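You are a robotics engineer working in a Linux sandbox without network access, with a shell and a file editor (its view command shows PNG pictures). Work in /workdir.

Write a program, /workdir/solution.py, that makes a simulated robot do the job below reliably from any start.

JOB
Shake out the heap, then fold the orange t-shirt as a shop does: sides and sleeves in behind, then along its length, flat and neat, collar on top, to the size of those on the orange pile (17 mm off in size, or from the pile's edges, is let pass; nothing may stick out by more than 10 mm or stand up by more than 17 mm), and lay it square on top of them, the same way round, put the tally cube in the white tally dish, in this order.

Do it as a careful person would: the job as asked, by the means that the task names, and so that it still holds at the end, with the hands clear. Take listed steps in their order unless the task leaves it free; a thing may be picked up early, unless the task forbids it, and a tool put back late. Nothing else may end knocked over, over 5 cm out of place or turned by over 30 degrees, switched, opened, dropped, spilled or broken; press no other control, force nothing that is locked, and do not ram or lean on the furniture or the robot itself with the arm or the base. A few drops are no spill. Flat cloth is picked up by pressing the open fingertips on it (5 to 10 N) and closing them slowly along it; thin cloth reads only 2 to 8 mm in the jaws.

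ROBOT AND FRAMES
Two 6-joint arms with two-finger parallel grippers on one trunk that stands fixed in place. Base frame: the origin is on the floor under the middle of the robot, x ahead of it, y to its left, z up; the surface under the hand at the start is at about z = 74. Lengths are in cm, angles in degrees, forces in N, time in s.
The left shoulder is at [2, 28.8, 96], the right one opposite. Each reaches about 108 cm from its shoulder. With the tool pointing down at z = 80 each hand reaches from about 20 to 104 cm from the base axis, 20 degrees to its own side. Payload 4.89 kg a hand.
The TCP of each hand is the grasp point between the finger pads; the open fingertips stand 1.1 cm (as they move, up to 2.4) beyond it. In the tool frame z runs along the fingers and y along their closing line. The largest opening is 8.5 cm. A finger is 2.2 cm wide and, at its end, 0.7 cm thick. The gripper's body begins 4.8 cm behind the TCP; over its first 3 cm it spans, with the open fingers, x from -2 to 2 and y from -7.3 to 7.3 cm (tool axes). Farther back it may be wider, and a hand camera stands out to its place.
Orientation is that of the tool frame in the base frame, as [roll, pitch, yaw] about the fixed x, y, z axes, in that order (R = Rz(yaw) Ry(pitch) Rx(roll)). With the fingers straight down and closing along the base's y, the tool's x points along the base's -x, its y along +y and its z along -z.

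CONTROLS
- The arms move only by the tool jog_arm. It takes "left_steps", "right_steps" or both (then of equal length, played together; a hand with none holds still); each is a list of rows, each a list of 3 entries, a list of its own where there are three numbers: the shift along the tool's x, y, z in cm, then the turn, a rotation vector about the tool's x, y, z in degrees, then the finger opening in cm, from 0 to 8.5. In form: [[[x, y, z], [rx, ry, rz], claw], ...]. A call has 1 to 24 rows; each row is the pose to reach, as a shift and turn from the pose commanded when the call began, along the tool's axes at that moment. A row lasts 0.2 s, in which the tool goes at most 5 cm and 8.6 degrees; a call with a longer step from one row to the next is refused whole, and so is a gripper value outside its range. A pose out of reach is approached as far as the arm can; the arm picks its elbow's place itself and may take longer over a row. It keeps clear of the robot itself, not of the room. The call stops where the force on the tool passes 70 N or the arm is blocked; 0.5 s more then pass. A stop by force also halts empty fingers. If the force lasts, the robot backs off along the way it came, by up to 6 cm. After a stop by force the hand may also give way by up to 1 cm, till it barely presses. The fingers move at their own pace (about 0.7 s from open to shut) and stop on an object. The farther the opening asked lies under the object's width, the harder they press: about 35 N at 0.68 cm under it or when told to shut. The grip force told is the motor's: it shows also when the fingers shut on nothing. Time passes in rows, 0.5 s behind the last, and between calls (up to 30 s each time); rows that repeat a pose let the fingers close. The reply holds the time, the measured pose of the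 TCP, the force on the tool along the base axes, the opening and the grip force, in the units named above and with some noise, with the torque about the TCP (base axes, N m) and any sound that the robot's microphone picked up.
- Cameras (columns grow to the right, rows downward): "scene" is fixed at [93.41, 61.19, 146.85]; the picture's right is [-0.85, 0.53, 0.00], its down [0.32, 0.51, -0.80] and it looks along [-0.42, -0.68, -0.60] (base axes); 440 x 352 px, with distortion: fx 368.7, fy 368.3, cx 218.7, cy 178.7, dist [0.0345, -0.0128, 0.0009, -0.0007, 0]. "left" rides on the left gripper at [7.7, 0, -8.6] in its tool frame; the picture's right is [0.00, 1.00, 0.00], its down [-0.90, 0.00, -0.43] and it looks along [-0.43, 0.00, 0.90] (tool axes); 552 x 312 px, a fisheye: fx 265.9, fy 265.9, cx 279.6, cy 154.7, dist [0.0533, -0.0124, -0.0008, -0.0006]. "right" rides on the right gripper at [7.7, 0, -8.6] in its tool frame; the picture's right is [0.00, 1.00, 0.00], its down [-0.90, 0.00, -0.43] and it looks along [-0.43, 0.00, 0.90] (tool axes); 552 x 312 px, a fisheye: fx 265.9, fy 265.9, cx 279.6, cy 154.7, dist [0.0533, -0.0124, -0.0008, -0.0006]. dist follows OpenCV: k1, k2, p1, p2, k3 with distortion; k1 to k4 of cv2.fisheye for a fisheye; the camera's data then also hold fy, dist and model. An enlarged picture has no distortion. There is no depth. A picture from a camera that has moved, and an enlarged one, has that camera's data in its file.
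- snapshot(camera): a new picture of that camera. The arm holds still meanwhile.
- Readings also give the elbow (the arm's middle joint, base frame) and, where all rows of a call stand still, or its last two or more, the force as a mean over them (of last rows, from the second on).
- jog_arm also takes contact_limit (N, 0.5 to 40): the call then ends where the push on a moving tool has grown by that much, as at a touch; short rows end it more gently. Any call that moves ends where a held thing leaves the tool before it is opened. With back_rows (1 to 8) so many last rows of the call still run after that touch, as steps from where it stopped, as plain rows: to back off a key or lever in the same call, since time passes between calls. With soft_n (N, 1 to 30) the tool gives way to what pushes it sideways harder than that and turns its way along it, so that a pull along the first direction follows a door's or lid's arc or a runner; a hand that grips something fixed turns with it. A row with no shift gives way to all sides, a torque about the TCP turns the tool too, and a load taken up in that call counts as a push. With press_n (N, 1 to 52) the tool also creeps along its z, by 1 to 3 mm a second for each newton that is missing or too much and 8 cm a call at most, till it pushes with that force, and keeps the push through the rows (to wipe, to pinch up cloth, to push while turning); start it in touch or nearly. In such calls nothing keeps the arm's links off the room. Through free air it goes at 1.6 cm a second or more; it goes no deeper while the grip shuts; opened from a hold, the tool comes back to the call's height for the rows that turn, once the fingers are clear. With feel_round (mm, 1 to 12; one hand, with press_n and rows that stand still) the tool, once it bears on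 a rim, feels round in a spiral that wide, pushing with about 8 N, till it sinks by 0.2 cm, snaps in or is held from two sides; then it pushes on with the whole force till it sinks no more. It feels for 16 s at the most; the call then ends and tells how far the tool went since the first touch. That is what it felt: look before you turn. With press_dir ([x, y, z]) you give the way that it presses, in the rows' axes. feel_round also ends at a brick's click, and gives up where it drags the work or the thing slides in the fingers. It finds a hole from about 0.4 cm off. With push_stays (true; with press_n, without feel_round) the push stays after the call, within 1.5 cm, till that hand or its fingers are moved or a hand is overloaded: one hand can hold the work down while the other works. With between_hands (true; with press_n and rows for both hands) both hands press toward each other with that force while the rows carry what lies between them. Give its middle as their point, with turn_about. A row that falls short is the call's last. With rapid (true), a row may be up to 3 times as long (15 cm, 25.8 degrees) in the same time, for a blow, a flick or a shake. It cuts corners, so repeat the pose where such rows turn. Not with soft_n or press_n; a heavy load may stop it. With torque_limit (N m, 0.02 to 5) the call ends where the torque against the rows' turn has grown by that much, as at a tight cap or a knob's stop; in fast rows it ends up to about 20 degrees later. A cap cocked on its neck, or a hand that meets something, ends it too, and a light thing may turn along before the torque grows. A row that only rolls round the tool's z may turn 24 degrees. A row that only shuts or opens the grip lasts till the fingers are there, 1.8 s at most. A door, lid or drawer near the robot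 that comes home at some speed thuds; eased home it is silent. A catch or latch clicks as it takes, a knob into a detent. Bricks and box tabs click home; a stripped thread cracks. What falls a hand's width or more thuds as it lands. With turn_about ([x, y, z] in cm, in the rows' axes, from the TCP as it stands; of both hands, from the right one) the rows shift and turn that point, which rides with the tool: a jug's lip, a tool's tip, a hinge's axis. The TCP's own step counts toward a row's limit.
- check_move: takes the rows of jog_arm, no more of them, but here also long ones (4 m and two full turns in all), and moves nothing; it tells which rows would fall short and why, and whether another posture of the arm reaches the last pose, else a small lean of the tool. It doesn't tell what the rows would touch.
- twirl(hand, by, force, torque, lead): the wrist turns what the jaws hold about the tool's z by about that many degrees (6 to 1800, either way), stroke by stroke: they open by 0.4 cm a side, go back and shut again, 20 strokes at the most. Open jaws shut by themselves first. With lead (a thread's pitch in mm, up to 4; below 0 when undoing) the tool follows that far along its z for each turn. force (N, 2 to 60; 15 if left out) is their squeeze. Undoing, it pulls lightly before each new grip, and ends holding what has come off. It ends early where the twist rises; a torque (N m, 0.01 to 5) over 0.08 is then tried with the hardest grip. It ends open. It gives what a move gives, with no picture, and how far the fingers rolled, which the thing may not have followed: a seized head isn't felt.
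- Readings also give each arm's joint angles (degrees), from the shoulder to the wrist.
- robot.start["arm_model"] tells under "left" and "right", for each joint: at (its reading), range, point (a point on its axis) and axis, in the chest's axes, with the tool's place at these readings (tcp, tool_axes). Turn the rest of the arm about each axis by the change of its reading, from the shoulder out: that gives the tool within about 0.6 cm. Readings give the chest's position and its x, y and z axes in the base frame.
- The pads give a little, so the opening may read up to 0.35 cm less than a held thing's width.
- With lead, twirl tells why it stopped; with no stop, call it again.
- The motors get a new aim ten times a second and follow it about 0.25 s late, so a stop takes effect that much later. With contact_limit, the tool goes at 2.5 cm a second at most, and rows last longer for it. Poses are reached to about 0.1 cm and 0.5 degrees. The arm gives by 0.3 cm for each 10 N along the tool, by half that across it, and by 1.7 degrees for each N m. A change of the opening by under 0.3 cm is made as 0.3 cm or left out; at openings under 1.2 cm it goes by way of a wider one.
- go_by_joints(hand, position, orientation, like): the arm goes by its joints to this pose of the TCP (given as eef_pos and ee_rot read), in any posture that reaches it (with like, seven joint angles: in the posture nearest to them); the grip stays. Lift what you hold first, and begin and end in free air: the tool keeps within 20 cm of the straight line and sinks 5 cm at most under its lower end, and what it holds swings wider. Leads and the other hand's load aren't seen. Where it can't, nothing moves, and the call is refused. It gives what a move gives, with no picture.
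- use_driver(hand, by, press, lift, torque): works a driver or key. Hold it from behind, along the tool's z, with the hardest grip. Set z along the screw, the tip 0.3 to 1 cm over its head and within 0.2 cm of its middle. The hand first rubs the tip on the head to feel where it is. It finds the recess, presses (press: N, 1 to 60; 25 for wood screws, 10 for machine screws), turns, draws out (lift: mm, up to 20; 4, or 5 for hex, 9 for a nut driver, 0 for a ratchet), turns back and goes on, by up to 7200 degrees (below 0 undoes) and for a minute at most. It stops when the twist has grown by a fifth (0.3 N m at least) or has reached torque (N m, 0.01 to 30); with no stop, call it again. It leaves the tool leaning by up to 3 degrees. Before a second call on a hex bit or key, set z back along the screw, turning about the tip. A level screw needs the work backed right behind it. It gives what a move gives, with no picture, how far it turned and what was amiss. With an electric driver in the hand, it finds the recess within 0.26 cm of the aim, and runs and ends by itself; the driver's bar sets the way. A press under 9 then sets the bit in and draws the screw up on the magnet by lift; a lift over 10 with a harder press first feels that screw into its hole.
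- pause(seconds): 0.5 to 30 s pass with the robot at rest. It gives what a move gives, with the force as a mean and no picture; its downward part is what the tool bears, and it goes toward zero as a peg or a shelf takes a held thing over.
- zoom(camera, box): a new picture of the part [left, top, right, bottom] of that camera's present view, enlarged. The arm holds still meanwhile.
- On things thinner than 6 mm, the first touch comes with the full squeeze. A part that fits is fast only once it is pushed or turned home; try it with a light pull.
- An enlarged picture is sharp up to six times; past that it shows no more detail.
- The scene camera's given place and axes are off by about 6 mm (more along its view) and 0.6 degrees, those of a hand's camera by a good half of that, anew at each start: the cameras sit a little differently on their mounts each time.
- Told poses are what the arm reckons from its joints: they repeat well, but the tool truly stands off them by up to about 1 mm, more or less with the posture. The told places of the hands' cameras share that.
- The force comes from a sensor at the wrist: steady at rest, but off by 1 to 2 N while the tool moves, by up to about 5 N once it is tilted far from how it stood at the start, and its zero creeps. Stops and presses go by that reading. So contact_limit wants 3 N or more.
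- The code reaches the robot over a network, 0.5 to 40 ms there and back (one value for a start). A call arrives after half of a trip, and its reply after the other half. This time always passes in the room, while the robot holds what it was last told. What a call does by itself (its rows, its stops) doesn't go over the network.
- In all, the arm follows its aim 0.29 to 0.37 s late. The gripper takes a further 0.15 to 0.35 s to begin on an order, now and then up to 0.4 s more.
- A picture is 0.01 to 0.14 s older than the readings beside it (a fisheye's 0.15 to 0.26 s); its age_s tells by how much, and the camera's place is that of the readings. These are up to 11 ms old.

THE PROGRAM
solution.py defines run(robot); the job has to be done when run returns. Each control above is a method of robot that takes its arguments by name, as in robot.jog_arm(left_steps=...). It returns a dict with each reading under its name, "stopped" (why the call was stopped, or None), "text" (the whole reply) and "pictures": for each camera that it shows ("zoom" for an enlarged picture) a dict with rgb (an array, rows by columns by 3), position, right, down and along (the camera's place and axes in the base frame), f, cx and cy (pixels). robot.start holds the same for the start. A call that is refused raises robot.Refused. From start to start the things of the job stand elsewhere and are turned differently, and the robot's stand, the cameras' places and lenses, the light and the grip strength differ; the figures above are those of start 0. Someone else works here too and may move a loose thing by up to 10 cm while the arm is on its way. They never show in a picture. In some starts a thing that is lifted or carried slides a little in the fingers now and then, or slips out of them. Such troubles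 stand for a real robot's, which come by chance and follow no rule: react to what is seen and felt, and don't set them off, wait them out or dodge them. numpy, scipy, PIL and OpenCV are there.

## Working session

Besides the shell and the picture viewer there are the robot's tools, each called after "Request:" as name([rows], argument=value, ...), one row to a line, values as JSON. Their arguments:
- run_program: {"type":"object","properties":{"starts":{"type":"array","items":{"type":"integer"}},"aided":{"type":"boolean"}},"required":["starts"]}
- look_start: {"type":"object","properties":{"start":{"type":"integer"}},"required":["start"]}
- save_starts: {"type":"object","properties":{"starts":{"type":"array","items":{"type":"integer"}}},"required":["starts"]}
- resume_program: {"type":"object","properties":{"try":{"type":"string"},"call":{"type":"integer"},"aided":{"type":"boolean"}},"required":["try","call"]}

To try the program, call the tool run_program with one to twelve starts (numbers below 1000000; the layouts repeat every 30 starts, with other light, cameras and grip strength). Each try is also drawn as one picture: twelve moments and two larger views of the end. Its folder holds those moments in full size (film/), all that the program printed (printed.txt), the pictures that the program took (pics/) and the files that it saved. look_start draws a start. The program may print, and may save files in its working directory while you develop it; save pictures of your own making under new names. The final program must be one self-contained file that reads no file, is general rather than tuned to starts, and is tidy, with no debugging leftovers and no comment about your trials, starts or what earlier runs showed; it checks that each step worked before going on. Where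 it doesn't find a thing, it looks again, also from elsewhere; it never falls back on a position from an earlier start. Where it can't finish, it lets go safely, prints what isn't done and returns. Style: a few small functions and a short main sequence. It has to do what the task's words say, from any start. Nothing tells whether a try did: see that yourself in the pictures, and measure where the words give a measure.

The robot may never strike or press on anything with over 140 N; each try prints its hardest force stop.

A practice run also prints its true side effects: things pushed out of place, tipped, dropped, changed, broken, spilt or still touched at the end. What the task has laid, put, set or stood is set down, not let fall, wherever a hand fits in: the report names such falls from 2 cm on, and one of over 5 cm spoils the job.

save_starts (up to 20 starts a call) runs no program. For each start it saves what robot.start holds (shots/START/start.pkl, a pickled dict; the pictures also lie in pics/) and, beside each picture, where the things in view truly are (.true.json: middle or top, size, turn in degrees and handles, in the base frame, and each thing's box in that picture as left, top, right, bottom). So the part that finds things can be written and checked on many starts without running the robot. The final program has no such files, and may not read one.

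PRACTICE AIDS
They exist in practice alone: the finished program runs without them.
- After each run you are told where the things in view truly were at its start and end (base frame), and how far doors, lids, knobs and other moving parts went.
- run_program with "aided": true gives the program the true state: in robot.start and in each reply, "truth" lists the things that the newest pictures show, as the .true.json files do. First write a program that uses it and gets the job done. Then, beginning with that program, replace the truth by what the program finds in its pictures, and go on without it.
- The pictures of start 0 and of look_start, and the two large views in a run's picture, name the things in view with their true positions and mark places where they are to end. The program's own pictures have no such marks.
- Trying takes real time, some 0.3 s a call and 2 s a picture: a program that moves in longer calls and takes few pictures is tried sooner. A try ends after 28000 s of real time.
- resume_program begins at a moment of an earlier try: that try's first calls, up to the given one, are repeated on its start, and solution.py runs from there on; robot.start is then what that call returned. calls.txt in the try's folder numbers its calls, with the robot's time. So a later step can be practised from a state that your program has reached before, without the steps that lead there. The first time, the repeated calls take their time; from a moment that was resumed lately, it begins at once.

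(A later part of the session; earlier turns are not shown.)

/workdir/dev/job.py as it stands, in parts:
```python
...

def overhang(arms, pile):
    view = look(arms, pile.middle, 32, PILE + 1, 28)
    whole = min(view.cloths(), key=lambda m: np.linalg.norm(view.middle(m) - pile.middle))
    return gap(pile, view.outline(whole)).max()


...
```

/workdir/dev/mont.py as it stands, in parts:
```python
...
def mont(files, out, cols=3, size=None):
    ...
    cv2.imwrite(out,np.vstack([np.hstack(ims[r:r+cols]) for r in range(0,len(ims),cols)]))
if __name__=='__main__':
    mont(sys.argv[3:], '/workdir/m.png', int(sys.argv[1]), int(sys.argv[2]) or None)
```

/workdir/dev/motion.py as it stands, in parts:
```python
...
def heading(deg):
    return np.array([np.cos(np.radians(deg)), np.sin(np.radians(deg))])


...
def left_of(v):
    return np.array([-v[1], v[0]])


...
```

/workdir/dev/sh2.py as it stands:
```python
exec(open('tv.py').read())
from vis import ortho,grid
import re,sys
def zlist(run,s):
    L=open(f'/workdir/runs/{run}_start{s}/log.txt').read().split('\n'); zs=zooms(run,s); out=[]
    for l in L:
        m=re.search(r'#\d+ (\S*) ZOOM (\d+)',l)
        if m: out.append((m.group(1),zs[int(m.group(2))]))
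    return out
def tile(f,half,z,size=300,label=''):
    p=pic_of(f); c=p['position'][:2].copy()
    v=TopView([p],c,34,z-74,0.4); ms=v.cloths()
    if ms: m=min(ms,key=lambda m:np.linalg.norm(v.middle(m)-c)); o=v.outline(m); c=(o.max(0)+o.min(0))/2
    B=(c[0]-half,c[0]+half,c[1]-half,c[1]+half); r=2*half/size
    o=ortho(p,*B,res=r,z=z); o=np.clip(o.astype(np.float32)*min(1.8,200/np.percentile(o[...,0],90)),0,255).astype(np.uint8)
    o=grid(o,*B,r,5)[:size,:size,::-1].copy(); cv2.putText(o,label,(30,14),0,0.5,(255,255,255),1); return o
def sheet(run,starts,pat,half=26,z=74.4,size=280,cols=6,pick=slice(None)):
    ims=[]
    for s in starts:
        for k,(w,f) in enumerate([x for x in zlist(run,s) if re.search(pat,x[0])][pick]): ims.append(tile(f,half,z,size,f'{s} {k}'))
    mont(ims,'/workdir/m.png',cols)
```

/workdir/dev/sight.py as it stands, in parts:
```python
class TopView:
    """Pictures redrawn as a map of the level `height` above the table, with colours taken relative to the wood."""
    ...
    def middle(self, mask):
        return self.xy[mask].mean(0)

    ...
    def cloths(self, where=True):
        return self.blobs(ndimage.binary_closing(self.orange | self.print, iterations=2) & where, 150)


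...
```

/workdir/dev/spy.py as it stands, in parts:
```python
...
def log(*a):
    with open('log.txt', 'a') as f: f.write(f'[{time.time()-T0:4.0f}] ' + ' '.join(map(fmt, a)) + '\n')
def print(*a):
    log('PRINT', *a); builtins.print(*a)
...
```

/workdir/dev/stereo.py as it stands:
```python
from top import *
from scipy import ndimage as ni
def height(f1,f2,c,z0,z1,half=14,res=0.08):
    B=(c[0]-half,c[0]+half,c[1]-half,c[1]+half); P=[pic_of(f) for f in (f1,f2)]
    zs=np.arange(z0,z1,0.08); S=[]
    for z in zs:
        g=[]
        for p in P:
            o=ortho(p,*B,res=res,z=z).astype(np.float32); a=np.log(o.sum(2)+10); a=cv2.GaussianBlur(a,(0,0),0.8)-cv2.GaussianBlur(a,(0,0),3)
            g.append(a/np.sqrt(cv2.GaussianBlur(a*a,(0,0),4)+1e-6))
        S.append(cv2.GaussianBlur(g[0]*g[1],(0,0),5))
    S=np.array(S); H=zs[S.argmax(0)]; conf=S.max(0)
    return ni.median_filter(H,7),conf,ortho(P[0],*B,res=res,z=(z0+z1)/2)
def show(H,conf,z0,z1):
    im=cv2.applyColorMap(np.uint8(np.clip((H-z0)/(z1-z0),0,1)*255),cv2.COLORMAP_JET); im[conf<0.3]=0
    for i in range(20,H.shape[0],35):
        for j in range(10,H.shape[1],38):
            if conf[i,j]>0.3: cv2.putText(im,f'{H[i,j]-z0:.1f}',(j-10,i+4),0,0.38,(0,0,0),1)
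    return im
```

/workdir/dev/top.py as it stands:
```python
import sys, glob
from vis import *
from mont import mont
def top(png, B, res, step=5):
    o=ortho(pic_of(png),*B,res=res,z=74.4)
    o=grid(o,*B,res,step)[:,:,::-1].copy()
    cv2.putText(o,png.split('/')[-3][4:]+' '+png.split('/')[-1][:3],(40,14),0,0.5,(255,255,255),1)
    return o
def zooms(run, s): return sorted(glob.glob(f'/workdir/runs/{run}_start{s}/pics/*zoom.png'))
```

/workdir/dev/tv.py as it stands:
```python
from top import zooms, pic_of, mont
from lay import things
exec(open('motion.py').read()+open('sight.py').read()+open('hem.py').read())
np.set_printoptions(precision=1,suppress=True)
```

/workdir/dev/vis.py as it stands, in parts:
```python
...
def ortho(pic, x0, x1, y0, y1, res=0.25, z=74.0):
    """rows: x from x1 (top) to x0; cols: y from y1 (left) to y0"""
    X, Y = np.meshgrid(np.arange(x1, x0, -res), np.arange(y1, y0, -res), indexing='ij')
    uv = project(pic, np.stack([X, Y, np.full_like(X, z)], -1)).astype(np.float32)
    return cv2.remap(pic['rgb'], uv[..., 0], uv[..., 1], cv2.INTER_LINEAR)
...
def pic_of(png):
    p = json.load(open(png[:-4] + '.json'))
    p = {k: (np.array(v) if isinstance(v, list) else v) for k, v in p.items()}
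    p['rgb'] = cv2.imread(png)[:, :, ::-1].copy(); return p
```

Request:
run_program(starts=[0,1,2,4,5,6,8,13,18,20,24,26], aided=true)

```text
start 0: the program ran to its end; ended at 249 s after 115 calls; force stops 0; side effects: none; picture: runs/017_start0/film.png
truly, at the start (base frame, cm): orange t-shirt middle [58.0, -6.3, 77.2], its own corners (two of the hem, then the upper outer ends) [[65.9, -5.5, 74.1], [58.7, -6.7, 74.1], [52.6, 3.3, 74.1], [63.9, -13.7, 74.1]], the middle of its top edge [49.6, -4.5, 74.5], 21% lying open; tally cube middle [59.5, 24.7, 75.2], turned 75.0 degrees; white tally dish top [77.8, -71.4, 74.3], turned -6.0 degrees; folded orange t-shirt middle [64.3, -48.4, 77.1], turned -110.0 degrees; folded orange t-shirt middle [65.3, -48.1, 75.0], turned -112.0 degrees
truly, at the end (base frame, cm): orange t-shirt middle [62.8, -47.9, 79.6], its own corners (two of the hem, then the upper outer ends) [[71.8, -45.5, 79.4], [67.1, -52.9, 78.7], [64.3, -55.4, 79.2], [66.1, -44.9, 79.0]], the middle of its top edge [75.3, -50.7, 78.3], 30% lying open; tally cube middle [77.4, -71.5, 75.9], turned 74.0 degrees; white tally dish top [77.8, -71.4, 74.3], turned -6.0 degrees; white tally dish middle [77.8, -71.4, 75.7], turned -6.0 degrees; folded orange t-shirt middle [65.4, -48.6, 77.1], turned -106.0 degrees; folded orange t-shirt middle [66.2, -48.9, 75.0], turned -108.0 degrees

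start 1: the program ran to its end; ended at 247 s after 119 calls; force stops 0; side effects: none; picture: runs/017_start1/film.png
truly, at the start (base frame, cm): orange t-shirt middle [85.4, 5.0, 77.2], its own corners (two of the hem, then the upper outer ends) [[93.1, 3.0, 74.1], [86.0, 4.5, 74.1], [83.8, 16.0, 74.1], [88.3, -4.0, 74.1]], the middle of its top edge [78.2, 9.7, 74.5], 21% lying open; tally cube middle [70.9, 38.3, 75.2], turned 91.0 degrees; white tally dish top [96.4, -49.2, 74.3], turned 29.0 degrees; folded orange t-shirt middle [71.3, -33.9, 77.1], turned -107.0 degrees; folded orange t-shirt middle [72.3, -33.7, 75.0], turned -109.0 degrees
truly, at the end (base frame, cm): orange t-shirt middle [69.3, -34.0, 79.6], its own corners (two of the hem, then the upper outer ends) [[77.3, -32.1, 79.5], [74.5, -40.8, 78.7], [72.7, -40.4, 80.1], [71.5, -31.4, 79.9]], the middle of its top edge [81.5, -37.2, 78.3], 30% lying open; tally cube middle [95.8, -49.4, 75.9], turned 89.0 degrees; white tally dish top [96.4, -49.2, 74.3], turned 29.0 degrees; white tally dish middle [96.4, -49.2, 75.7], turned 29.0 degrees; folded orange t-shirt middle [71.1, -34.1, 77.1], turned -105.0 degrees; folded orange t-shirt middle [71.9, -34.5, 75.0], turned -107.0 degrees

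start 2: the program ran to its end; ended at 33 s after 15 calls; force stops 0; side effects: none; picture: runs/017_start2/film.png
truly, at the start (base frame, cm): orange t-shirt middle [71.8, 3.8, 77.2], its own corners (two of the hem, then the upper outer ends) [[79.7, 2.8, 74.1], [72.4, 3.3, 74.1], [68.8, 14.5, 74.1], [75.8, -4.7, 74.1]], the middle of its top edge [64.0, 7.6, 74.5], 20% lying open; tally cube middle [69.7, 40.2, 75.2], turned 109.0 degrees; white tally dish top [97.2, -49.0, 74.3], turned -6.0 degrees; folded orange t-shirt middle [73.2, -40.1, 77.1], turned -101.0 degrees
truly, at the end (base frame, cm): orange t-shirt middle [72.5, 5.0, 76.5], its own corners (two of the hem, then the upper outer ends) [[79.7, 2.8, 74.1], [72.4, 4.4, 74.1], [70.2, 16.6, 74.7], [75.9, -6.6, 74.1]], the middle of its top edge [64.0, 7.9, 74.5], 24% lying open; tally cube middle [69.7, 40.2, 75.2], turned 109.0 degrees; white tally dish top [97.2, -49.0, 74.3], turned -6.0 degrees; folded orange t-shirt middle [73.2, -40.1, 77.1], turned -101.0 degrees; folded orange t-shirt middle [74.2, -40.3, 75.0], turned -103.0 degrees
Not finished: the shirt slipped out of the fingers

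start 4: the program ran to its end; ended at 242 s after 113 calls; force stops 0; side effects: none; picture: runs/017_start4/film.png
truly, at the start (base frame, cm): orange t-shirt middle [63.0, -21.9, 77.2], its own corners (two of the hem, then the upper outer ends) [[70.7, -23.9, 74.1], [63.6, -22.4, 74.1], [61.5, -10.9, 74.1], [65.8, -30.9, 74.1]], the middle of its top edge [55.8, -17.1, 74.5], 21% lying open; tally cube middle [55.5, 13.4, 75.2], turned 95.0 degrees; white tally dish top [78.3, -78.9, 74.3], turned 1.0 degrees; folded orange t-shirt middle [61.9, -59.9, 77.1], turned -95.0 degrees; folded orange t-shirt middle [62.9, -60.1, 75.0], turned -98.0 degrees
truly, at the end (base frame, cm): orange t-shirt middle [60.2, -59.7, 79.5], its own corners (two of the hem, then the upper outer ends) [[68.0, -55.4, 78.6], [67.4, -64.9, 78.6], [61.5, -63.2, 80.3], [62.5, -56.6, 79.0]], the middle of its top edge [72.6, -59.9, 78.3], 29% lying open; tally cube middle [78.4, -79.2, 75.9], turned 102.0 degrees; white tally dish top [78.3, -78.9, 74.3], turned 1.0 degrees; white tally dish middle [78.3, -78.9, 75.7], turned 1.0 degrees; folded orange t-shirt middle [62.9, -59.7, 77.1], turned -93.0 degrees; folded orange t-shirt middle [63.8, -60.0, 75.0], turned -94.0 degrees

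start 5: the program ran to its end; ended at 213 s after 103 calls; force stops 0; side effects: none; picture: runs/017_start5/film.png
truly, at the start (base frame, cm): orange t-shirt middle [47.2, 6.9, 77.2], its own corners (two of the hem, then the upper outer ends) [[54.8, 9.0, 74.1], [47.9, 6.7, 74.1], [40.3, 15.6, 74.1], [54.1, 0.5, 74.1]], the middle of its top edge [38.6, 7.4, 74.5], 21% lying open; tally cube middle [44.9, 40.8, 75.2], turned 119.0 degrees; white tally dish top [71.8, -47.6, 74.3], turned -18.0 degrees; folded orange t-shirt middle [45.5, -32.0, 77.1], turned -79.0 degrees; folded orange t-shirt middle [46.6, -30.8, 75.0], turned -82.0 degrees; white tally dish middle [71.8, -47.6, 75.7], turned -18.0 degrees
truly, at the end (base frame, cm): orange t-shirt middle [43.9, -32.0, 79.5], its own corners (two of the hem, then the upper outer ends) [[52.9, -26.6, 78.8], [52.2, -34.8, 79.3], [50.9, -35.9, 79.4], [43.8, -29.9, 79.7]], the middle of its top edge [55.3, -28.9, 78.3], 28% lying open; tally cube middle [71.8, -47.5, 75.9], turned 117.0 degrees; white tally dish top [71.8, -47.6, 74.3], turned -18.0 degrees; white tally dish middle [71.8, -47.6, 75.7], turned -18.0 degrees; folded orange t-shirt middle [45.5, -32.0, 77.1], turned -79.0 degrees

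start 6: the program ran to its end; ended at 215 s after 105 calls; force stops 0; side effects: none; picture: runs/017_start6/film.png
truly, at the start (base frame, cm): orange t-shirt middle [44.2, 8.8, 77.2], its own corners (two of the hem, then the upper outer ends) [[52.1, 9.0, 74.1], [44.8, 8.4, 74.1], [39.6, 18.8, 74.1], [49.4, 0.9, 74.1]], the middle of its top edge [35.9, 11.3, 74.5], 20% lying open; tally cube middle [34.6, 43.8, 75.2], turned 89.0 degrees; white tally dish top [59.1, -50.0, 74.3], turned -1.0 degrees; folded orange t-shirt middle [41.3, -29.3, 77.1], turned -70.0 degrees; folded orange t-shirt middle [42.2, -28.3, 75.0], turned -73.0 degrees
truly, at the end (base frame, cm): orange t-shirt middle [41.5, -30.0, 79.8], its own corners (two of the hem, then the upper outer ends) [[45.8, -25.6, 78.3], [48.0, -32.1, 78.4], [47.8, -36.2, 78.8], [42.5, -25.6, 80.7]], the middle of its top edge [53.0, -26.0, 76.0], 28% lying open; tally cube middle [59.1, -51.1, 75.9], turned 90.0 degrees; white tally dish top [59.1, -50.1, 74.3], turned -1.0 degrees; white tally dish middle [59.1, -50.1, 75.7], turned -1.0 degrees; folded orange t-shirt middle [41.3, -29.3, 77.1], turned -70.0 degrees; folded orange t-shirt middle [42.2, -28.3, 75.0], turned -73.0 degrees

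start 8: the program ran to its end; ended at 259 s after 121 calls; force stops 0; side effects: none; picture: runs/017_start8/film.png
truly, at the start (base frame, cm): orange t-shirt middle [67.3, 43.8, 77.2], its own corners (two of the hem, then the upper outer ends) [[75.1, 45.5, 74.1], [68.1, 43.6, 74.1], [61.0, 52.9, 74.1], [73.9, 37.1, 74.1]], the middle of its top edge [58.7, 44.8, 74.5], 21% lying open; tally cube middle [53.9, 70.8, 75.2], turned 94.0 degrees; white tally dish top [80.0, -14.7, 74.3], turned -29.0 degrees; folded orange t-shirt middle [56.6, 1.0, 77.1], turned -97.0 degrees; folded orange t-shirt middle [57.6, 0.6, 75.0], turned -99.0 degrees; white tally dish middle [80.0, -14.7, 75.7], turned -29.0 degrees
truly, at the end (base frame, cm): orange t-shirt middle [56.5, 3.2, 79.4], its own corners (two of the hem, then the upper outer ends) [[65.5, 10.1, 75.7], [61.7, -1.2, 79.1], [58.6, -3.2, 80.4], [65.5, 6.4, 78.4]], the middle of its top edge [68.3, -0.8, 78.2], 31% lying open; tally cube middle [80.3, -14.5, 75.9], turned 90.0 degrees; white tally dish top [80.0, -14.7, 74.3], turned -29.0 degrees; white tally dish middle [80.0, -14.7, 75.7], turned -29.0 degrees; folded orange t-shirt middle [56.8, 1.3, 77.1], turned -95.0 degrees; folded orange t-shirt middle [57.7, 1.1, 75.0], turned -96.0 degrees

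start 13: the program ran to its end; ended at 15 s after 7 calls; force stops 0; side effects: none; picture: runs/017_start13/film.png
truly, at the start (base frame, cm): orange t-shirt middle [70.1, 59.1, 77.2], its own corners (two of the hem, then the upper outer ends) [[77.9, 57.6, 74.1], [70.6, 58.6, 74.1], [67.6, 69.9, 74.1], [73.6, 50.3, 74.1]], the middle of its top edge [62.5, 63.3, 74.5], 21% lying open; tally cube middle [64.1, 88.3, 75.2], turned 99.0 degrees; white tally dish top [84.1, -9.0, 74.3], turned 17.0 degrees; folded orange t-shirt middle [71.6, 12.3, 77.1], turned -90.0 degrees; folded orange t-shirt middle [72.6, 12.6, 75.0], turned -93.0 degrees
truly, at the end (base frame, cm): orange t-shirt middle [70.1, 59.1, 77.2], its own corners (two of the hem, then the upper outer ends) [[77.9, 57.6, 74.1], [70.6, 58.6, 74.1], [67.6, 69.9, 74.1], [73.6, 50.3, 74.1]], the middle of its top edge [62.5, 63.3, 74.5], 21% lying open; tally cube middle [64.1, 88.3, 75.2], turned 99.0 degrees; white tally dish top [84.1, -9.0, 74.3], turned 17.0 degrees; folded orange t-shirt middle [71.6, 12.3, 77.1], turned -90.0 degrees; folded orange t-shirt middle [72.6, 12.6, 75.0], turned -93.0 degrees; white tally dish middle [84.1, -9.0, 75.7], turned 17.0 degrees
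Not finished: the hand did not get to the pile

start 18: the program ran to its end; ended at 229 s after 117 calls; force stops 0; side effects: none; picture: runs/017_start18/film.png
truly, at the start (base frame, cm): orange t-shirt middle [48.6, 14.8, 77.2], its own corners (two of the hem, then the upper outer ends) [[56.5, 14.8, 74.1], [49.2, 14.4, 74.1], [44.1, 24.9, 74.1], [53.7, 6.8, 74.1]], the middle of its top edge [40.3, 17.4, 74.5], 21% lying open; tally cube middle [37.3, 39.6, 75.2], turned 70.0 degrees; white tally dish top [63.3, -47.0, 74.3], turned 32.0 degrees; folded orange t-shirt middle [37.1, -36.2, 77.1], turned -81.0 degrees; folded orange t-shirt middle [38.2, -35.0, 75.0], turned -83.0 degrees
truly, at the end (base frame, cm): orange t-shirt middle [37.7, -35.1, 79.7], its own corners (two of the hem, then the upper outer ends) [[42.1, -26.8, 78.5], [40.8, -40.2, 78.5], [42.1, -39.4, 79.8], [39.4, -31.4, 78.9]], the middle of its top edge [48.4, -34.1, 77.7], 30% lying open; tally cube middle [62.9, -46.4, 75.9], turned 71.0 degrees; white tally dish top [63.4, -47.0, 74.3], turned 32.0 degrees; white tally dish middle [63.4, -47.0, 75.7], turned 32.0 degrees; folded orange t-shirt middle [37.1, -36.2, 77.1], turned -81.0 degrees; folded orange t-shirt middle [38.2, -35.0, 75.0], turned -83.0 degrees

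start 20: the program ran to its end; ended at 279 s after 127 calls; force stops 0; side effects: none; picture: runs/017_start20/film.png
truly, at the start (base frame, cm): orange t-shirt middle [83.4, 9.4, 77.2], its own corners (two of the hem, then the upper outer ends) [[91.3, 8.5, 74.1], [84.0, 8.9, 74.1], [80.2, 19.9, 74.1], [87.6, 0.9, 74.1]], the middle of its top edge [75.6, 13.0, 74.5], 20% lying open; tally cube middle [69.7, 37.2, 75.2], turned 76.0 degrees; white tally dish top [95.2, -49.9, 74.3], turned 12.0 degrees; folded orange t-shirt middle [71.1, -42.0, 77.1], turned -106.0 degrees; folded orange t-shirt middle [72.0, -41.9, 75.0], turned -109.0 degrees
truly, at the end (base frame, cm): orange t-shirt middle [69.8, -42.0, 79.7], its own corners (two of the hem, then the upper outer ends) [[78.6, -37.0, 79.0], [73.5, -47.8, 79.6], [69.4, -47.0, 80.7], [74.7, -40.9, 78.9]], the middle of its top edge [82.1, -45.5, 78.3], 29% lying open; tally cube middle [95.4, -49.7, 75.9], turned 76.0 degrees; white tally dish top [95.2, -49.9, 74.3], turned 12.0 degrees; white tally dish middle [95.2, -49.9, 75.7], turned 12.0 degrees; folded orange t-shirt middle [72.3, -42.2, 77.1], turned -101.0 degrees; folded orange t-shirt middle [73.2, -42.5, 75.0], turned -101.0 degrees

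start 24: the program ran to its end; ended at 226 s after 103 calls; force stops 0; side effects: none; picture: runs/017_start24/film.png
truly, at the start (base frame, cm): orange t-shirt middle [67.7, -17.1, 77.2], its own corners (two of the hem, then the upper outer ends) [[75.5, -18.9, 74.1], [68.3, -17.7, 74.1], [65.8, -6.2, 74.1], [70.8, -26.0, 74.1]], the middle of its top edge [60.4, -12.6, 74.5], 21% lying open; tally cube middle [60.6, 20.0, 75.2], turned 65.0 degrees; white tally dish top [81.2, -77.7, 74.3], turned -20.0 degrees; folded orange t-shirt middle [66.9, -54.3, 77.1], turned -102.0 degrees; folded orange t-shirt middle [67.9, -54.4, 75.0], turned -105.0 degrees
truly, at the end (base frame, cm): orange t-shirt middle [66.4, -54.4, 79.6], its own corners (two of the hem, then the upper outer ends) [[76.8, -50.5, 79.7], [73.0, -60.0, 79.4], [70.6, -60.8, 80.1], [65.3, -52.3, 78.6]], the middle of its top edge [77.8, -55.4, 78.4], 27% lying open; tally cube middle [81.6, -77.8, 75.9], turned 63.0 degrees; white tally dish top [81.2, -77.7, 74.3], turned -20.0 degrees; white tally dish middle [81.2, -77.7, 75.7], turned -20.0 degrees; folded orange t-shirt middle [68.6, -54.4, 77.1], turned -101.0 degrees; folded orange t-shirt middle [69.4, -55.1, 75.0], turned -102.0 degrees

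start 26: the program ran to its end; ended at 242 s after 112 calls; force stops 2, the hardest at 70 N; side effects: child tee pile was pushed out of place; picture: runs/017_start26/film.png
truly, at the start (base frame, cm): orange t-shirt middle [40.2, -28.3, 77.2], its own corners (two of the hem, then the upper outer ends) [[47.3, -24.7, 74.1], [41.0, -28.3, 74.1], [31.8, -21.1, 74.1], [48.3, -33.2, 74.1]], the middle of its top edge [31.6, -29.5, 74.5], 20% lying open; tally cube middle [33.9, 0.2, 75.2], turned 61.0 degrees; white tally dish top [63.7, -93.3, 74.3], turned -14.0 degrees; folded orange t-shirt middle [34.5, -77.4, 77.1], turned -86.0 degrees; folded orange t-shirt middle [35.7, -76.7, 75.0], turned -88.0 degrees
truly, at the end (base frame, cm): orange t-shirt middle [35.7, -64.4, 79.7], its own corners (two of the hem, then the upper outer ends) [[42.0, -61.9, 78.3], [41.1, -67.8, 78.6], [40.9, -70.1, 78.5], [36.3, -63.1, 79.3]], the middle of its top edge [46.3, -63.5, 74.2], 26% lying open; tally cube middle [63.8, -93.1, 75.9], turned 60.0 degrees; white tally dish top [63.7, -93.3, 74.3], turned -14.0 degrees; white tally dish middle [63.7, -93.3, 75.7], turned -14.0 degrees
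```

```bash
cd /workdir/dev; cat > ev.py <<'E'
exec(open('sh2.py').read())
def final(run,s,size=375,half=15):
    Z=zlist(run,s); k=[i for i,(w,f) in enumerate(Z) if 'overhang' in w or 'inspect' in w]
    if not k: return None
    L=[l for l in open(f'/workdir/runs/{run}_start{s}/log.txt') if 'ZOOM' in l]; l=L[k[-1]]
    T=[(eval(a),float(b)) for a,b in re.findall(r'\((\[[^\]]*\]) (-?[\d.]+)\)',l)]
    top=re.search(r'\],([\d.]+),[\d.]+\]',l)
    p=pic_of(Z[k[-1]][1]); c=np.array(max(T,key=lambda t:t[0][2])[0][:2]) if T else p['position'][:2]
    B=(c[0]-half,c[0]+half,c[1]-half,c[1]+half); r=2*half/size
    o=ortho(p,*B,res=r,z=79.2); o=np.clip(o.astype(np.float32)*min(1.8,220/np.percentile(o[...,0],90)),0,255).astype(np.uint8)[:size,:size,::-1].copy()
    if T:
        up=heading(max(T,key=lambda t:t[0][2])[1]+90)
        for e,col in ((0,(255,255,255)),(-1.7,(255,200,0))):
            pts=[c+a*(11.45+e)*up+b*(9.45+e)*left_of(up) for a,b in ((1,1),(1,-1),(-1,-1),(-1,1))]
            cv2.polylines(o,[np.int32([[(B[3]-q[1])/r,(B[1]-q[0])/r] for q in pts])],True,col,1)
    cv2.putText(o,f'{s} top {top.group(1) if top else ""}',(5,14),0,0.5,(255,255,255),1); return o
if __name__=='__main__':
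    ims=[final(sys.argv[1],s) for s in sys.argv[2:]]; mont([i for i in ims if i is not None],'/workdir/m.png',4)
E
python3 ev.py 017 0 1 4 5 6 8 18 20 24 26
```

```text
(no output)
```

View /workdir/m.png

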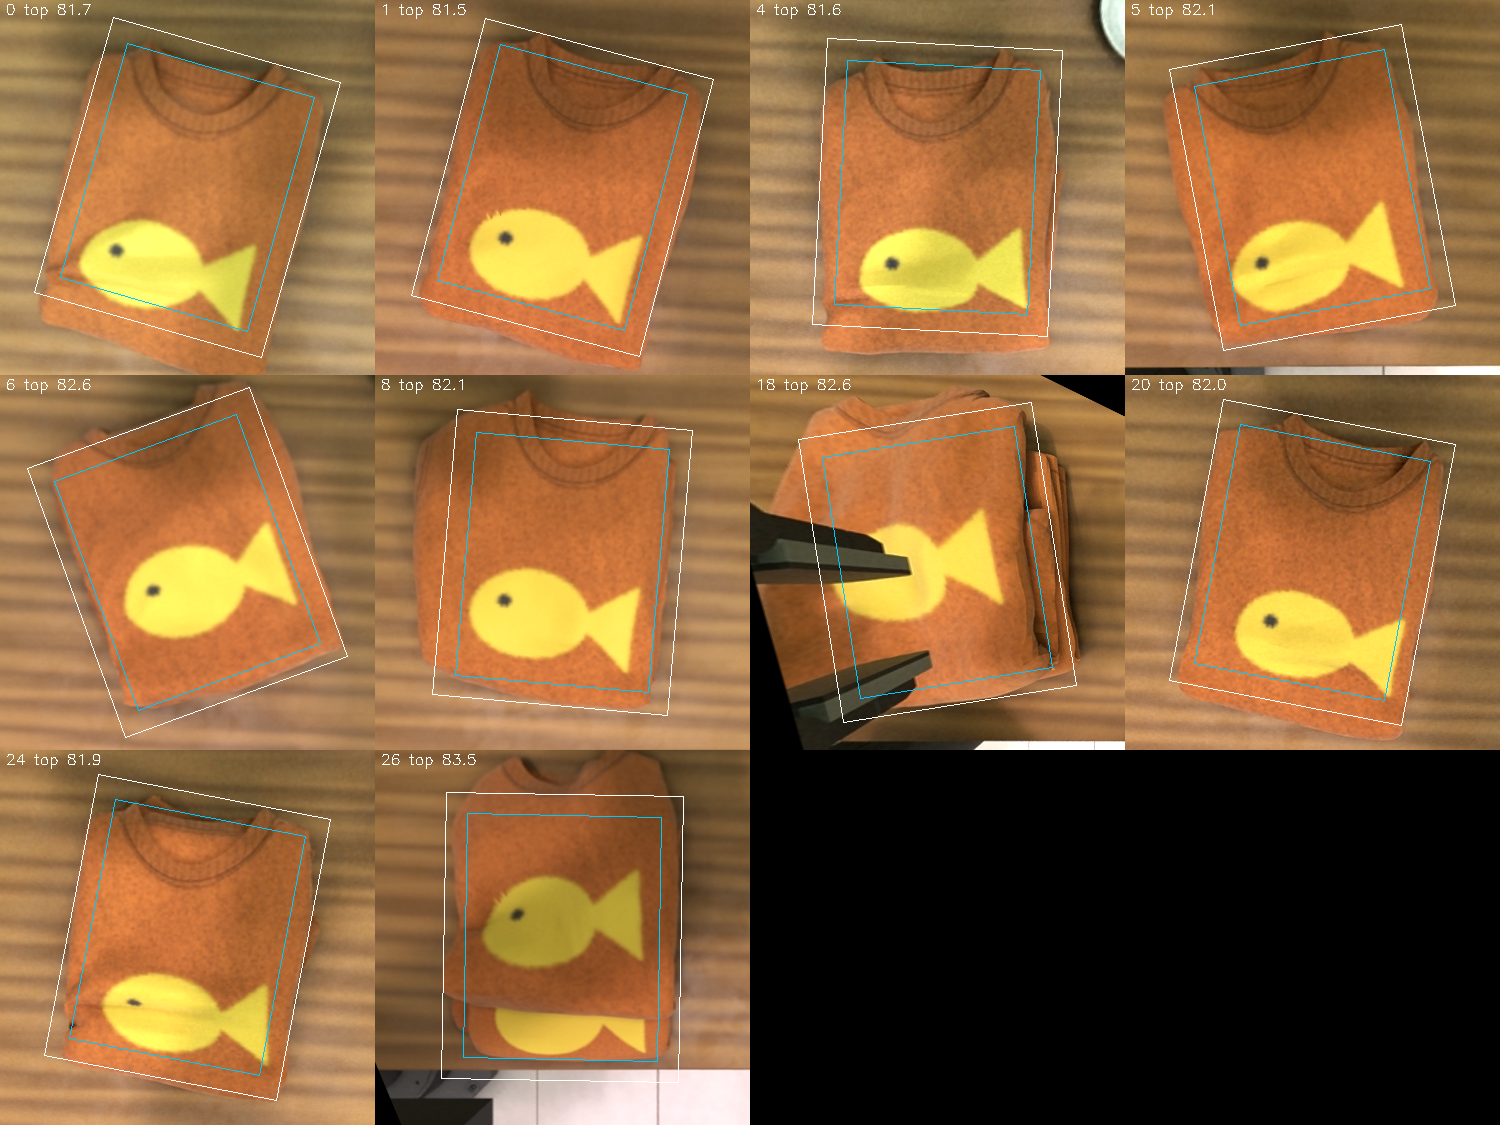

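```bash
cd /workdir/runs; c(){ sed -e 's/^\[ *[0-9]*\] //' -e 's/, /,/g' | cut -c1-${1:-260}; }; echo 2; tail -9 017_start2/log.txt | c; echo 13; tail -4 017_start13/log.txt | c 400;  for s in 0 1 4 5 6 8 18 20 24 26; do echo == $s; grep -E "STOP|NOTE" 017_start$s/log.txt | grep -v "put_down" | sed -e 's/ F\[[^]]*\] w[0-9.]*//g' | c 330; done
```

```text
2
#8 shake_out/pinch t 13.4 l [70.0,14.4,2.5,-49.6,0.1,-0.1] F[0.6,-0.1,-0.3] w3.55 r [76.6,-5.3,2.5,-12.8,0.2,-0.0] F[-0.3,-0.3,0.2] w3.55 
#9 shake_out/pinch t 14.6 l [70.0,14.4,0.3,-49.6,-0.0,-0.1] F[-0.5,0.4,5.8] w3.59 r [76.6,-5.2,0.5,-12.6,0.3,0.3] F[-2.1,1.2,9.2] w3.63 
#10 shake_out/pinch t 21.2 l [70.0,14.3,0.4,-49.6,-0.1,-0.2] F[-0.9,0.7,7.6] w0.23 r [76.6,-5.2,0.6,-12.3,0.1,0.6] F[0.8,2.7,9.3] w0.7 
#11 shake_out/carry t 22.7 l [70.0,14.4,15.2,-49.6,-0.1,-0.2] F[0.2,0.0,-1.0] w0.23 r [76.6,-5.3,15.3,-12.9,-0.1,-0.2] F[-0.1,0.0,-0.9] w0.0 STOP stopped in row 4 (right hand): the held thing left the tool; the commanded pose is now the measured one
PRINT Not finished: the shirt slipped out of the fingers
#12 put_down t 29.4 l [70.0,14.4,1.0,-49.6,-0.0,-0.1] F[0.1,0.4,3.4] w0.23 STOP stopped in row 4 (left hand): the force on the tool changed by as much as was asked; the commanded pose now lies on the row's line,as far along as the tool got
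#13 put_down t 30.9 l [70.0,14.4,1.0,-49.6,-0.0,-0.1] F[0.4,0.6,-0.4] w3.71 
#14 put_down t 32.2 l [70.0,14.4,11.0,-49.6,0.1,-0.2] F[1.0,0.2,-1.5] w3.71 
#15  t 33.4 l [70.0,14.4,25.0,-49.6,0.1,-0.2] F[0.5,0.8,-0.4] w3.71 r [76.6,-5.3,25.0,-12.8,-0.1,-0.2] F[0.3,0.3,-0.3] w0.0 
13
  = fit_box [71.1,12.52] [1.0,-0.01] 21.5 17.53
#6 make_room/move_pile/push t 13.7 l [87.5,12.5,15.6,166.3,-4.1,-5.0] F[-0.8,0.0,-0.1] w8.52 r [55.0,-25.5,25.0,44.8,-0.1,-0.1] F[0.3,0.5,-0.6] w4.05  NOTE left hand OOR: row 22 (row 22: joint 6 at its end (1 is at the shoulder); short by 0.5 cm and 5.0 degrees)
PRINT Not finished: the hand did not get to the pile
#7  t 14.8 l [87.4,12.6,25.0,166.1,0.8,-7.1] F[0.1,-0.1,-0.3] w8.52 r [55.0,-25.5,25.0,44.8,-0.1,-0.1] F[0.6,1.0,-0.8] w4.05 
== 0
== 1
== 4
#95 tally/tally/move_cube t 213.4 r [80.0,-47.2,4.7,90.1,-0.1,0.1] STOP stopped in row 24 (right hand): the held thing left the tool; the commanded pose is now the measured one
== 5
#68 stack/carry t 149.6 l [36.0,-25.9,6.5,-79.0,30.3,-9.1] r [37.7,-40.4,5.7,100.9,9.1,19.5]  NOTE left hand OOR: row 15 (row 15: the arm would meet the other arm; short by 1.4 cm and 2.0 degrees)
#70 stack/let_go t 151.9 l [36.0,-25.9,6.6,-78.9,30.5,-9.6] r [35.8,-41.1,6.6,100.8,5.1,19.4]  NOTE left hand OOR: row 1 (row 1: the arm would meet the other arm; short by 2.1 cm and 0.0 degrees)
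== 6
#12 shake_out/carry t 26.3 l [30.2,28.6,37.0,-89.9,-0.1,-0.1] r [30.2,-12.6,37.0,89.9,0.0,0.2] STOP stopped in row 3 (left hand): the force on the tool changed by as much as was asked; the commanded pose now lies on the row's line,as far along as the tool got
#69 stack/carry t 150.1 l [33.5,-24.6,8.6,-70.6,27.2,-6.2] r [37.9,-38.5,8.3,109.9,7.2,21.1]  NOTE left hand OOR: row 13 (row 13: the arm would meet the other arm; short by 1.4 cm and 1.0 degrees) NOTE right hand OOR: row 13 (row 13: the arm would meet the other arm; short by 0.7 cm and 0.0 degrees)
#71 stack/let_go t 152.5 l [33.5,-24.6,8.9,-70.6,27.2,-6.2] r [36.1,-39.5,9.3,109.8,5.2,20.9]  NOTE left hand OOR: row 1 (row 1: the arm would meet the other arm; short by 2.1 cm and 0.0 degrees)
== 8
== 18
#70 stack/carry t 158.8 l [32.4,-29.3,12.0,-80.6,21.5,-11.7] r [34.2,-43.5,11.4,99.6,0.5,19.5]  NOTE left hand OOR: row 11 (row 11: the arm would meet the other arm; short by 0.8 cm and 1.0 degrees)
#72 stack/let_go t 160.8 l [32.4,-29.3,12.1,-80.7,21.4,-11.8] r [34.2,-43.5,11.6,99.6,0.5,19.5] STOP stopped in row 1 (left hand): the arm was blocked (hand on the other arm); the commanded pose is now the measured one NOTE left hand OOR: row 1 (row 1: the arm would meet the other arm; short by 1.2 cm and 0.0 degrees) NOTE right
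#73 overhang t 161.6 l [32.4,-29.3,12.2,-80.6,21.4,-11.8] r [34.2,-43.5,14.0,99.5,0.6,19.4]  NOTE left hand OOR: row 1 (row 1: the arm would meet the other arm; short by 1.8 cm and 0.0 degrees)
#75 tally/stereo t 163.3 l [32.6,-29.2,12.0,-80.6,21.4,-11.7] r [34.2,-43.5,14.0,99.7,0.4,19.5]  NOTE left hand OOR: row 1 (row 1: the arm would meet the other arm; short by 1.8 cm and 0.0 degrees)
#77 tally/stereo t 164.2 l [32.6,-29.2,12.0,-80.6,21.4,-11.7] r [34.2,-43.5,14.0,99.7,0.4,19.5]  NOTE left hand OOR: row 1 (row 1: the arm would meet the other arm; short by 2.0 cm and 0.0 degrees)
#79 tally/tally/see_dish t 165.2 l [32.6,-29.2,12.0,-80.6,21.4,-11.7] r [34.2,-43.5,14.0,99.7,0.4,19.5]  NOTE left hand OOR: row 1 (row 1: the arm would meet the other arm; short by 2.0 cm and 0.0 degrees)
#81 tally/tally/see_dish/survey t 166.2 l [32.6,-29.2,12.0,-80.6,21.4,-11.7] r [34.2,-43.5,14.0,99.7,0.4,19.5]  NOTE left hand OOR: row 1 (row 1: the arm would meet the other arm; short by 2.0 cm and 0.0 degrees)
#84 tally/tally/see_dish/survey t 168.7 l [33.0,-29.1,11.5,-80.7,21.6,-11.6] r [34.2,-43.5,14.0,99.7,0.4,19.5]  NOTE left hand OOR: row 1 (row 1: the arm would meet the other arm; short by 2.0 cm and 0.0 degrees)
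== 20
== 24
== 26
#72 stack/carry t 169.9 l [33.8,-37.2,17.8,-82.3,13.1,-13.3] r [35.5,-50.9,17.5,97.9,7.8,17.2]  NOTE left hand OOR: row 8 (row 8: the arm would meet the other arm; short by 1.3 cm and 1.0 degrees) NOTE right hand OOR: row 8 (row 8: the arm would meet the other arm; short by 0.9 cm and 1.0 degrees)
#74 stack/let_go t 171.9 l [33.8,-37.2,17.9,-82.3,13.0,-13.2] r [35.5,-50.9,17.7,97.8,7.7,17.3] STOP stopped in row 1 (left hand): the arm was blocked (arm near the other arm); the commanded pose is now the measured one NOTE left hand OOR: row 1 (row 1: the arm would meet the other arm; short by 1.2 cm and 0.0 degrees) NOTE righ
#78 put_pile_back/push t 183.4 r [32.6,-51.2,0.4,-82.4,-4.8,-17.2] STOP stopped in row 15 (right hand): the force on the tool passed its limit at 70 N (the readings are from after the stop); the commanded pose is now the measured one
#79 put_pile_back/push t 184.4 r [32.9,-53.5,0.6,-82.3,-3.7,-17.6] STOP stopped in row 3 (right hand): the force on the tool passed its limit at 70 N (the readings are from after the stop); the commanded pose is now the measured one
#94 tally/tally/move_cube t 214.4 r [59.1,-77.6,4.8,60.3,0.0,0.2] STOP stopped in row 6 (right hand): the held thing left the tool; the commanded pose is now the measured one
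```

```bash
cd /workdir/runs; c(){ sed -e 's/^\[ *[0-9]*\] //' -e 's/, /,/g' | cut -c1-${1:-260}; }; grep -E "push" 017_start26/log.txt | c 130; for r in 014 017; do for d in ${r}_start*; do echo -n "$(grep shake_out/pinch $d/log.txt | tail -1 | grep -o ' w[0-9.]*' | tr -d '\n');"; done; echo; done; grep -E "slide|fit_box|stack/pinch" 017_start8/log.txt | tail -14 | c 170
```

```text
#62 stack/move_pile/push t 145.7 l [38.0,10.0,25.0,-45.1,-0.0,-0.0] F[-0.6,-0.3,0.0] w4.0 r [35.8,-89.4,-0.2,94.4,-1.6,19.8] F[-1.
#63 stack/move_pile/push t 150.4 r [33.1,-54.0,-0.3,94.4,-1.7,19.7] F[-0.5,-1.0,-0.5] w8.51 
#64 stack/move_pile/push t 151.8 r [33.4,-58.9,14.0,94.3,-1.5,19.6] F[-0.8,0.5,0.3] w8.51 
#77 put_pile_back/push t 179.8 l [37.9,10.0,25.0,-44.9,0.1,-0.1] F[-0.3,-0.3,-0.1] w4.0 r [29.9,-32.3,-0.3,-82.1,2.4,-20.0] F[-0.5
#78 put_pile_back/push t 183.4 r [32.6,-51.2,0.4,-82.4,-4.8,-17.2] F[0.0,2.3,4.5] w8.61 STOP stopped in row 15 (right hand): the f
#79 put_pile_back/push t 184.4 r [32.9,-53.5,0.6,-82.3,-3.7,-17.6] F[-1.3,0.6,3.9] w8.51 STOP stopped in row 3 (right hand): the f
 w0.33 w0.22; w0.24 w0.56; w0.26 w0.26; w0.29 w0.23; w0.32 w0.25; w0.24 w0.24; w0.23 w0.39; w0.32 w0.22; w0.48 w0.28; w0.25 w0.25; w0.27 w0.44; w3.52 w3.49 w;
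 w0.33 w0.22; w0.24 w0.4;; w0.61 w0.26; w0.23 w0.7; w0.28 w0.24; w0.23 w0.27; w0.29 w0.32; w0.43 w0.23; w0.25 w0.25; w0.32 w0.53; w0.41 w0.27;
  = fit_box [56.95,1.12] [0.99,-0.11] 21.28 17.35
  = fit_box [54.67,-18.55] [0.99,-0.13] 21.18 17.11
  = fit_box [74.7,19.99] [1.0,0.03] 22.1 17.41
#66 turn_round/slide t 149.0 l [74.7,20.0,2.5,-88.4,0.1,-0.2] F[0.4,0.1,0.3] w8.52 r [54.9,-18.0,25.0,44.9,0.1,0.1] F[-0.9,0.7,0.9] w3.96 
#67 turn_round/slide t 150.0 l [74.7,20.0,0.1,-88.4,0.0,-0.2] F[0.3,0.7,1.9] w8.52 
#68 turn_round/slide t 150.8 l [74.7,20.0,-0.1,-88.4,0.1,-0.2] F[-0.2,0.4,2.8] w8.52 
#69 turn_round/slide t 151.6 l [74.7,20.0,-0.2,-88.4,0.2,-0.2] F[-0.3,0.2,4.8] w8.57 
#70 turn_round/slide t 157.1 l [61.0,19.0,-0.3,99.6,-0.1,0.1] F[1.2,1.0,3.5] w8.57 
#71 turn_round/slide t 158.1 l [60.9,19.0,7.5,99.7,-0.0,0.1] F[0.3,0.4,-0.7] w8.52 
  = fit_box [61.94,18.9] [1.0,-0.04] 21.51 17.59
  = fit_box [54.68,-18.56] [0.99,-0.12] 21.18 17.13
#76 stack/pinch t 168.7 l [71.7,25.3,3.0,-92.2,-0.6,-15.0] F[2.0,-0.8,0.2] w4.56 r [71.1,11.7,3.1,87.8,0.6,15.0] F[0.5,0.1,1.0] w4.49 
#77 stack/pinch t 169.7 l [71.7,25.3,0.8,-92.1,-0.7,-15.0] F[1.4,-1.8,8.6] w4.64 r [71.1,11.8,0.7,87.7,0.6,15.0] F[-0.2,-0.3,5.5] w4.52 
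#78 stack/pinch t 171.5 l [69.8,25.4,1.0,-92.5,-0.5,-15.0] F[4.9,-1.6,10.0] w0.24 r [69.3,11.8,0.9,87.9,0.7,15.4] F[1.2,0.3,7.1] w0.68 
```

```bash
cd /workdir/dev; python3 - <<'E'
exec(open('sh2.py').read())
sheet('017',[0,1,4,5,6,8,18,20,24,26],'see_packet',half=16,z=75.5,size=250,cols=6)
E
```

```text
(no output)
```

View /workdir/m.png

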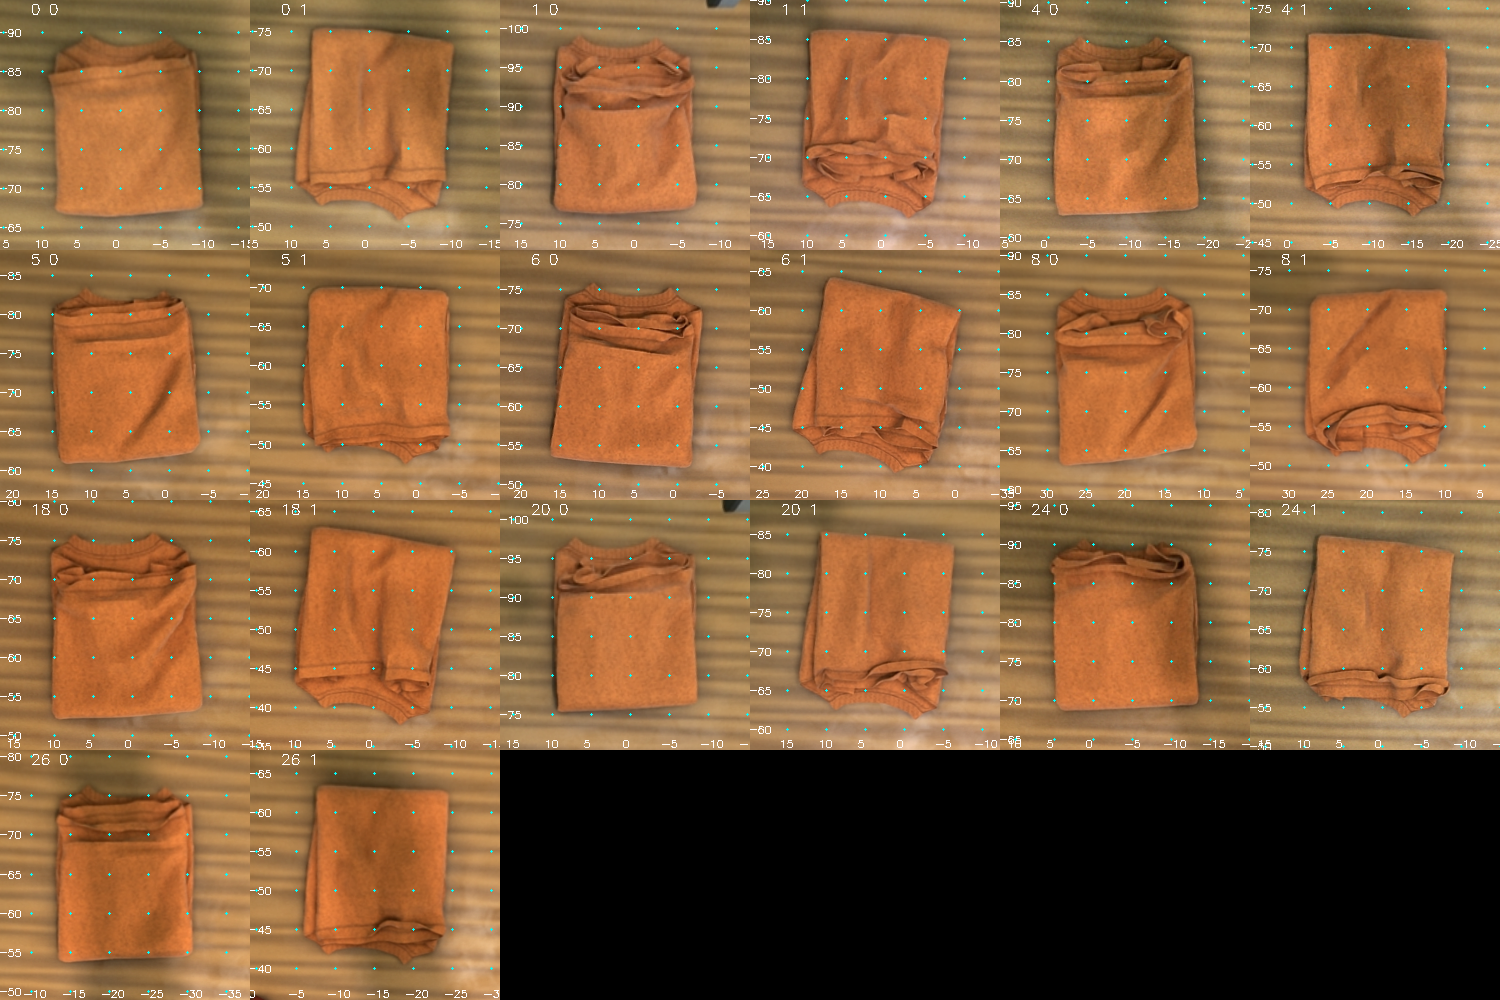

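```bash
cd /workdir/dev; ls ../runs/017_start8/film/; grep -E "stack/(carry|let_go)|overhang" ../runs/017_start8/log.txt | sed -e 's/^\[ *[0-9]*\] //' -e 's/, /,/g' | cut -c1-190; for s in 0 1 4 5 6 8 18 20 24 26; do grep stack/pinch ../runs/017_start$s/log.txt | tail -1 | grep -o ' w[0-9.]*' | tr -d '\n'; echo -n ";"; done; python3 - <<'E'
exec(open('sh2.py').read())
Z=zlist('017',8); ims=[cv2.resize(cv2.imread(f),None,fx=0.6,fy=0.6) for w,f in Z if 'overhang' in w or 'stereo' in w]
print([i.shape for i in ims]); mont(ims,'/workdir/m.png',2)
E
```

```text
00_0s.png
01_21s.png
02_37s.png
03_57s.png
04_76s.png
05_96s.png
06_107s.png
07_129s.png
08_157s.png
09_191s.png
10_225s.png
11_259s.png
#79 stack/carry t 173.9 l [54.7,26.1,27.9,-92.4,-0.9,-15.0] F[2.3,-1.6,0.0] w0.2 r [54.2,12.2,28.0,87.6,0.4,14.9] F[0.2,0.2,0.1] w0.68 
#80 stack/carry t 177.2 l [66.9,-13.1,29.2,-97.2,-2.1,-14.9] F[1.7,-1.2,-0.3] w0.2 r [65.2,-26.9,29.2,83.0,1.7,15.0] F[-0.3,-0.3,0.2] w0.68 
#81 stack/carry t 180.8 l [46.1,-10.5,5.7,-97.2,28.0,-18.5] F[2.6,-1.1,-1.4] w0.2 r [44.4,-24.2,5.7,82.6,29.5,10.1] F[1.4,0.0,2.0] w0.68 
#82 stack/let_go t 182.2 l [46.1,-10.5,5.9,-97.2,28.0,-18.5] F[2.6,-1.1,-1.6] w2.99 r [44.4,-24.2,5.9,82.6,29.5,10.1] F[0.3,0.3,1.1] w2.96 
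#83 stack/let_go t 183.4 l [42.6,-6.5,12.9,-97.2,28.0,-18.7] F[2.7,-1.1,-1.3] w2.99 r [40.0,-27.2,12.9,82.7,17.9,5.4] F[0.6,0.2,1.0] w2.96 
#84 overhang t 186.9 l [39.6,19.4,25.0,-45.1,-0.0,-0.3] F[0.2,0.1,-0.3] w4.05 r [62.4,-18.6,32.0,-0.0,0.1,-0.1] F[0.1,-0.5,0.9] w8.52 
#85 overhang ZOOM 13 [[[63.4,-10.6,76.0],[59.1,-22.2,79.1],[55.9,-24.1,80.5],[63.2,-15.0,78.5]],[65.5,-22.2,78.3],82.2,0.31] ([54.5,-19.0,77.1] -97.0) ([55.4,-19.5,75.0] -100.0)
  = overhang 3.4
#89 overhang t 198.3 l [64.9,1.6,32.0,-0.1,-0.2,-0.1] F[0.3,0.3,0.1] w8.52 r [42.2,-36.4,25.0,45.3,-0.1,0.2] F[-1.0,-0.1,0.4] w3.96 
#90 overhang ZOOM 14 [[[65.5,10.1,75.7],[61.7,-1.2,79.1],[58.6,-3.2,80.4],[65.5,6.4,78.4]],[68.3,-0.8,78.2],82.1,0.31] ([56.8,1.3,77.1] -95.0) ([57.7,1.1,75.0] -96.0)
  = overhang 3.4
 w0.63 w0.63; w0.6 w0.68; w0.9 w0.62; w0.76 w0.76; w0.71 w0.71; w0.24 w0.68; w0.7 w0.7; w0.6 w0.76; w0.76 w0.8; w0.64 w0.56;[(331, 331, 3), (331, 331, 3), (331, 331, 3), (331, 331, 3)]
```

View /workdir/m.png

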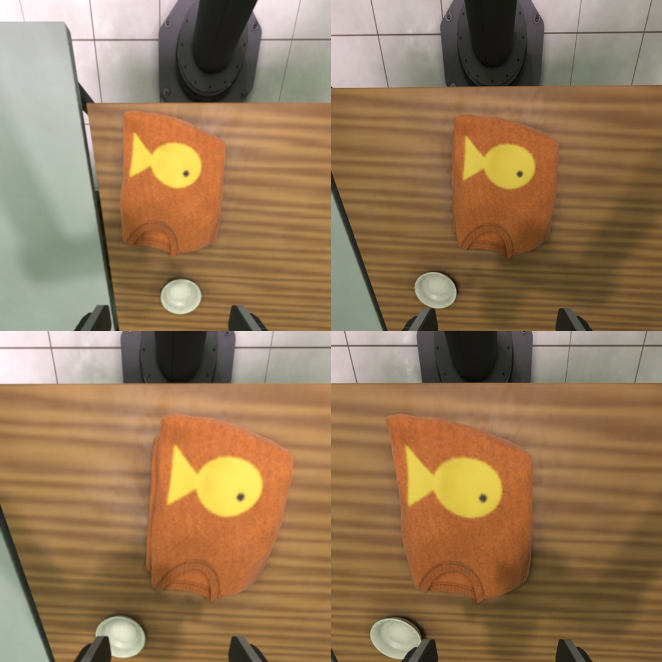

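```bash
cd /workdir/dev; cat > ev2.py <<'E'
exec(open('sh2.py').read())
from stereo import height,show
run=sys.argv[1]; ims=[]
for s in sys.argv[2:]:
    Z=[f for w,f in zlist(run,s) if 'stereo' in w]
    if len(Z)<2: continue
    c=(pic_of(Z[0])['position'][:2]+pic_of(Z[1])['position'][:2])/2
    v=TopView([pic_of(Z[0])],c,25,5,0.4); c=v.middle(min(v.cloths(),key=lambda m:np.linalg.norm(v.middle(m)-c)))
    H,conf,o=height(Z[0],Z[1],c,78.2,83.2,half=15); im=show(H,conf,78.2,83.2); cv2.putText(im,s,(5,14),0,0.5,(255,255,255),1); ims.append(im)
mont(ims,'/workdir/m.png',3)
E
python3 ev2.py 017 0 1 4 5 20 24
```

```text
(no output)
```

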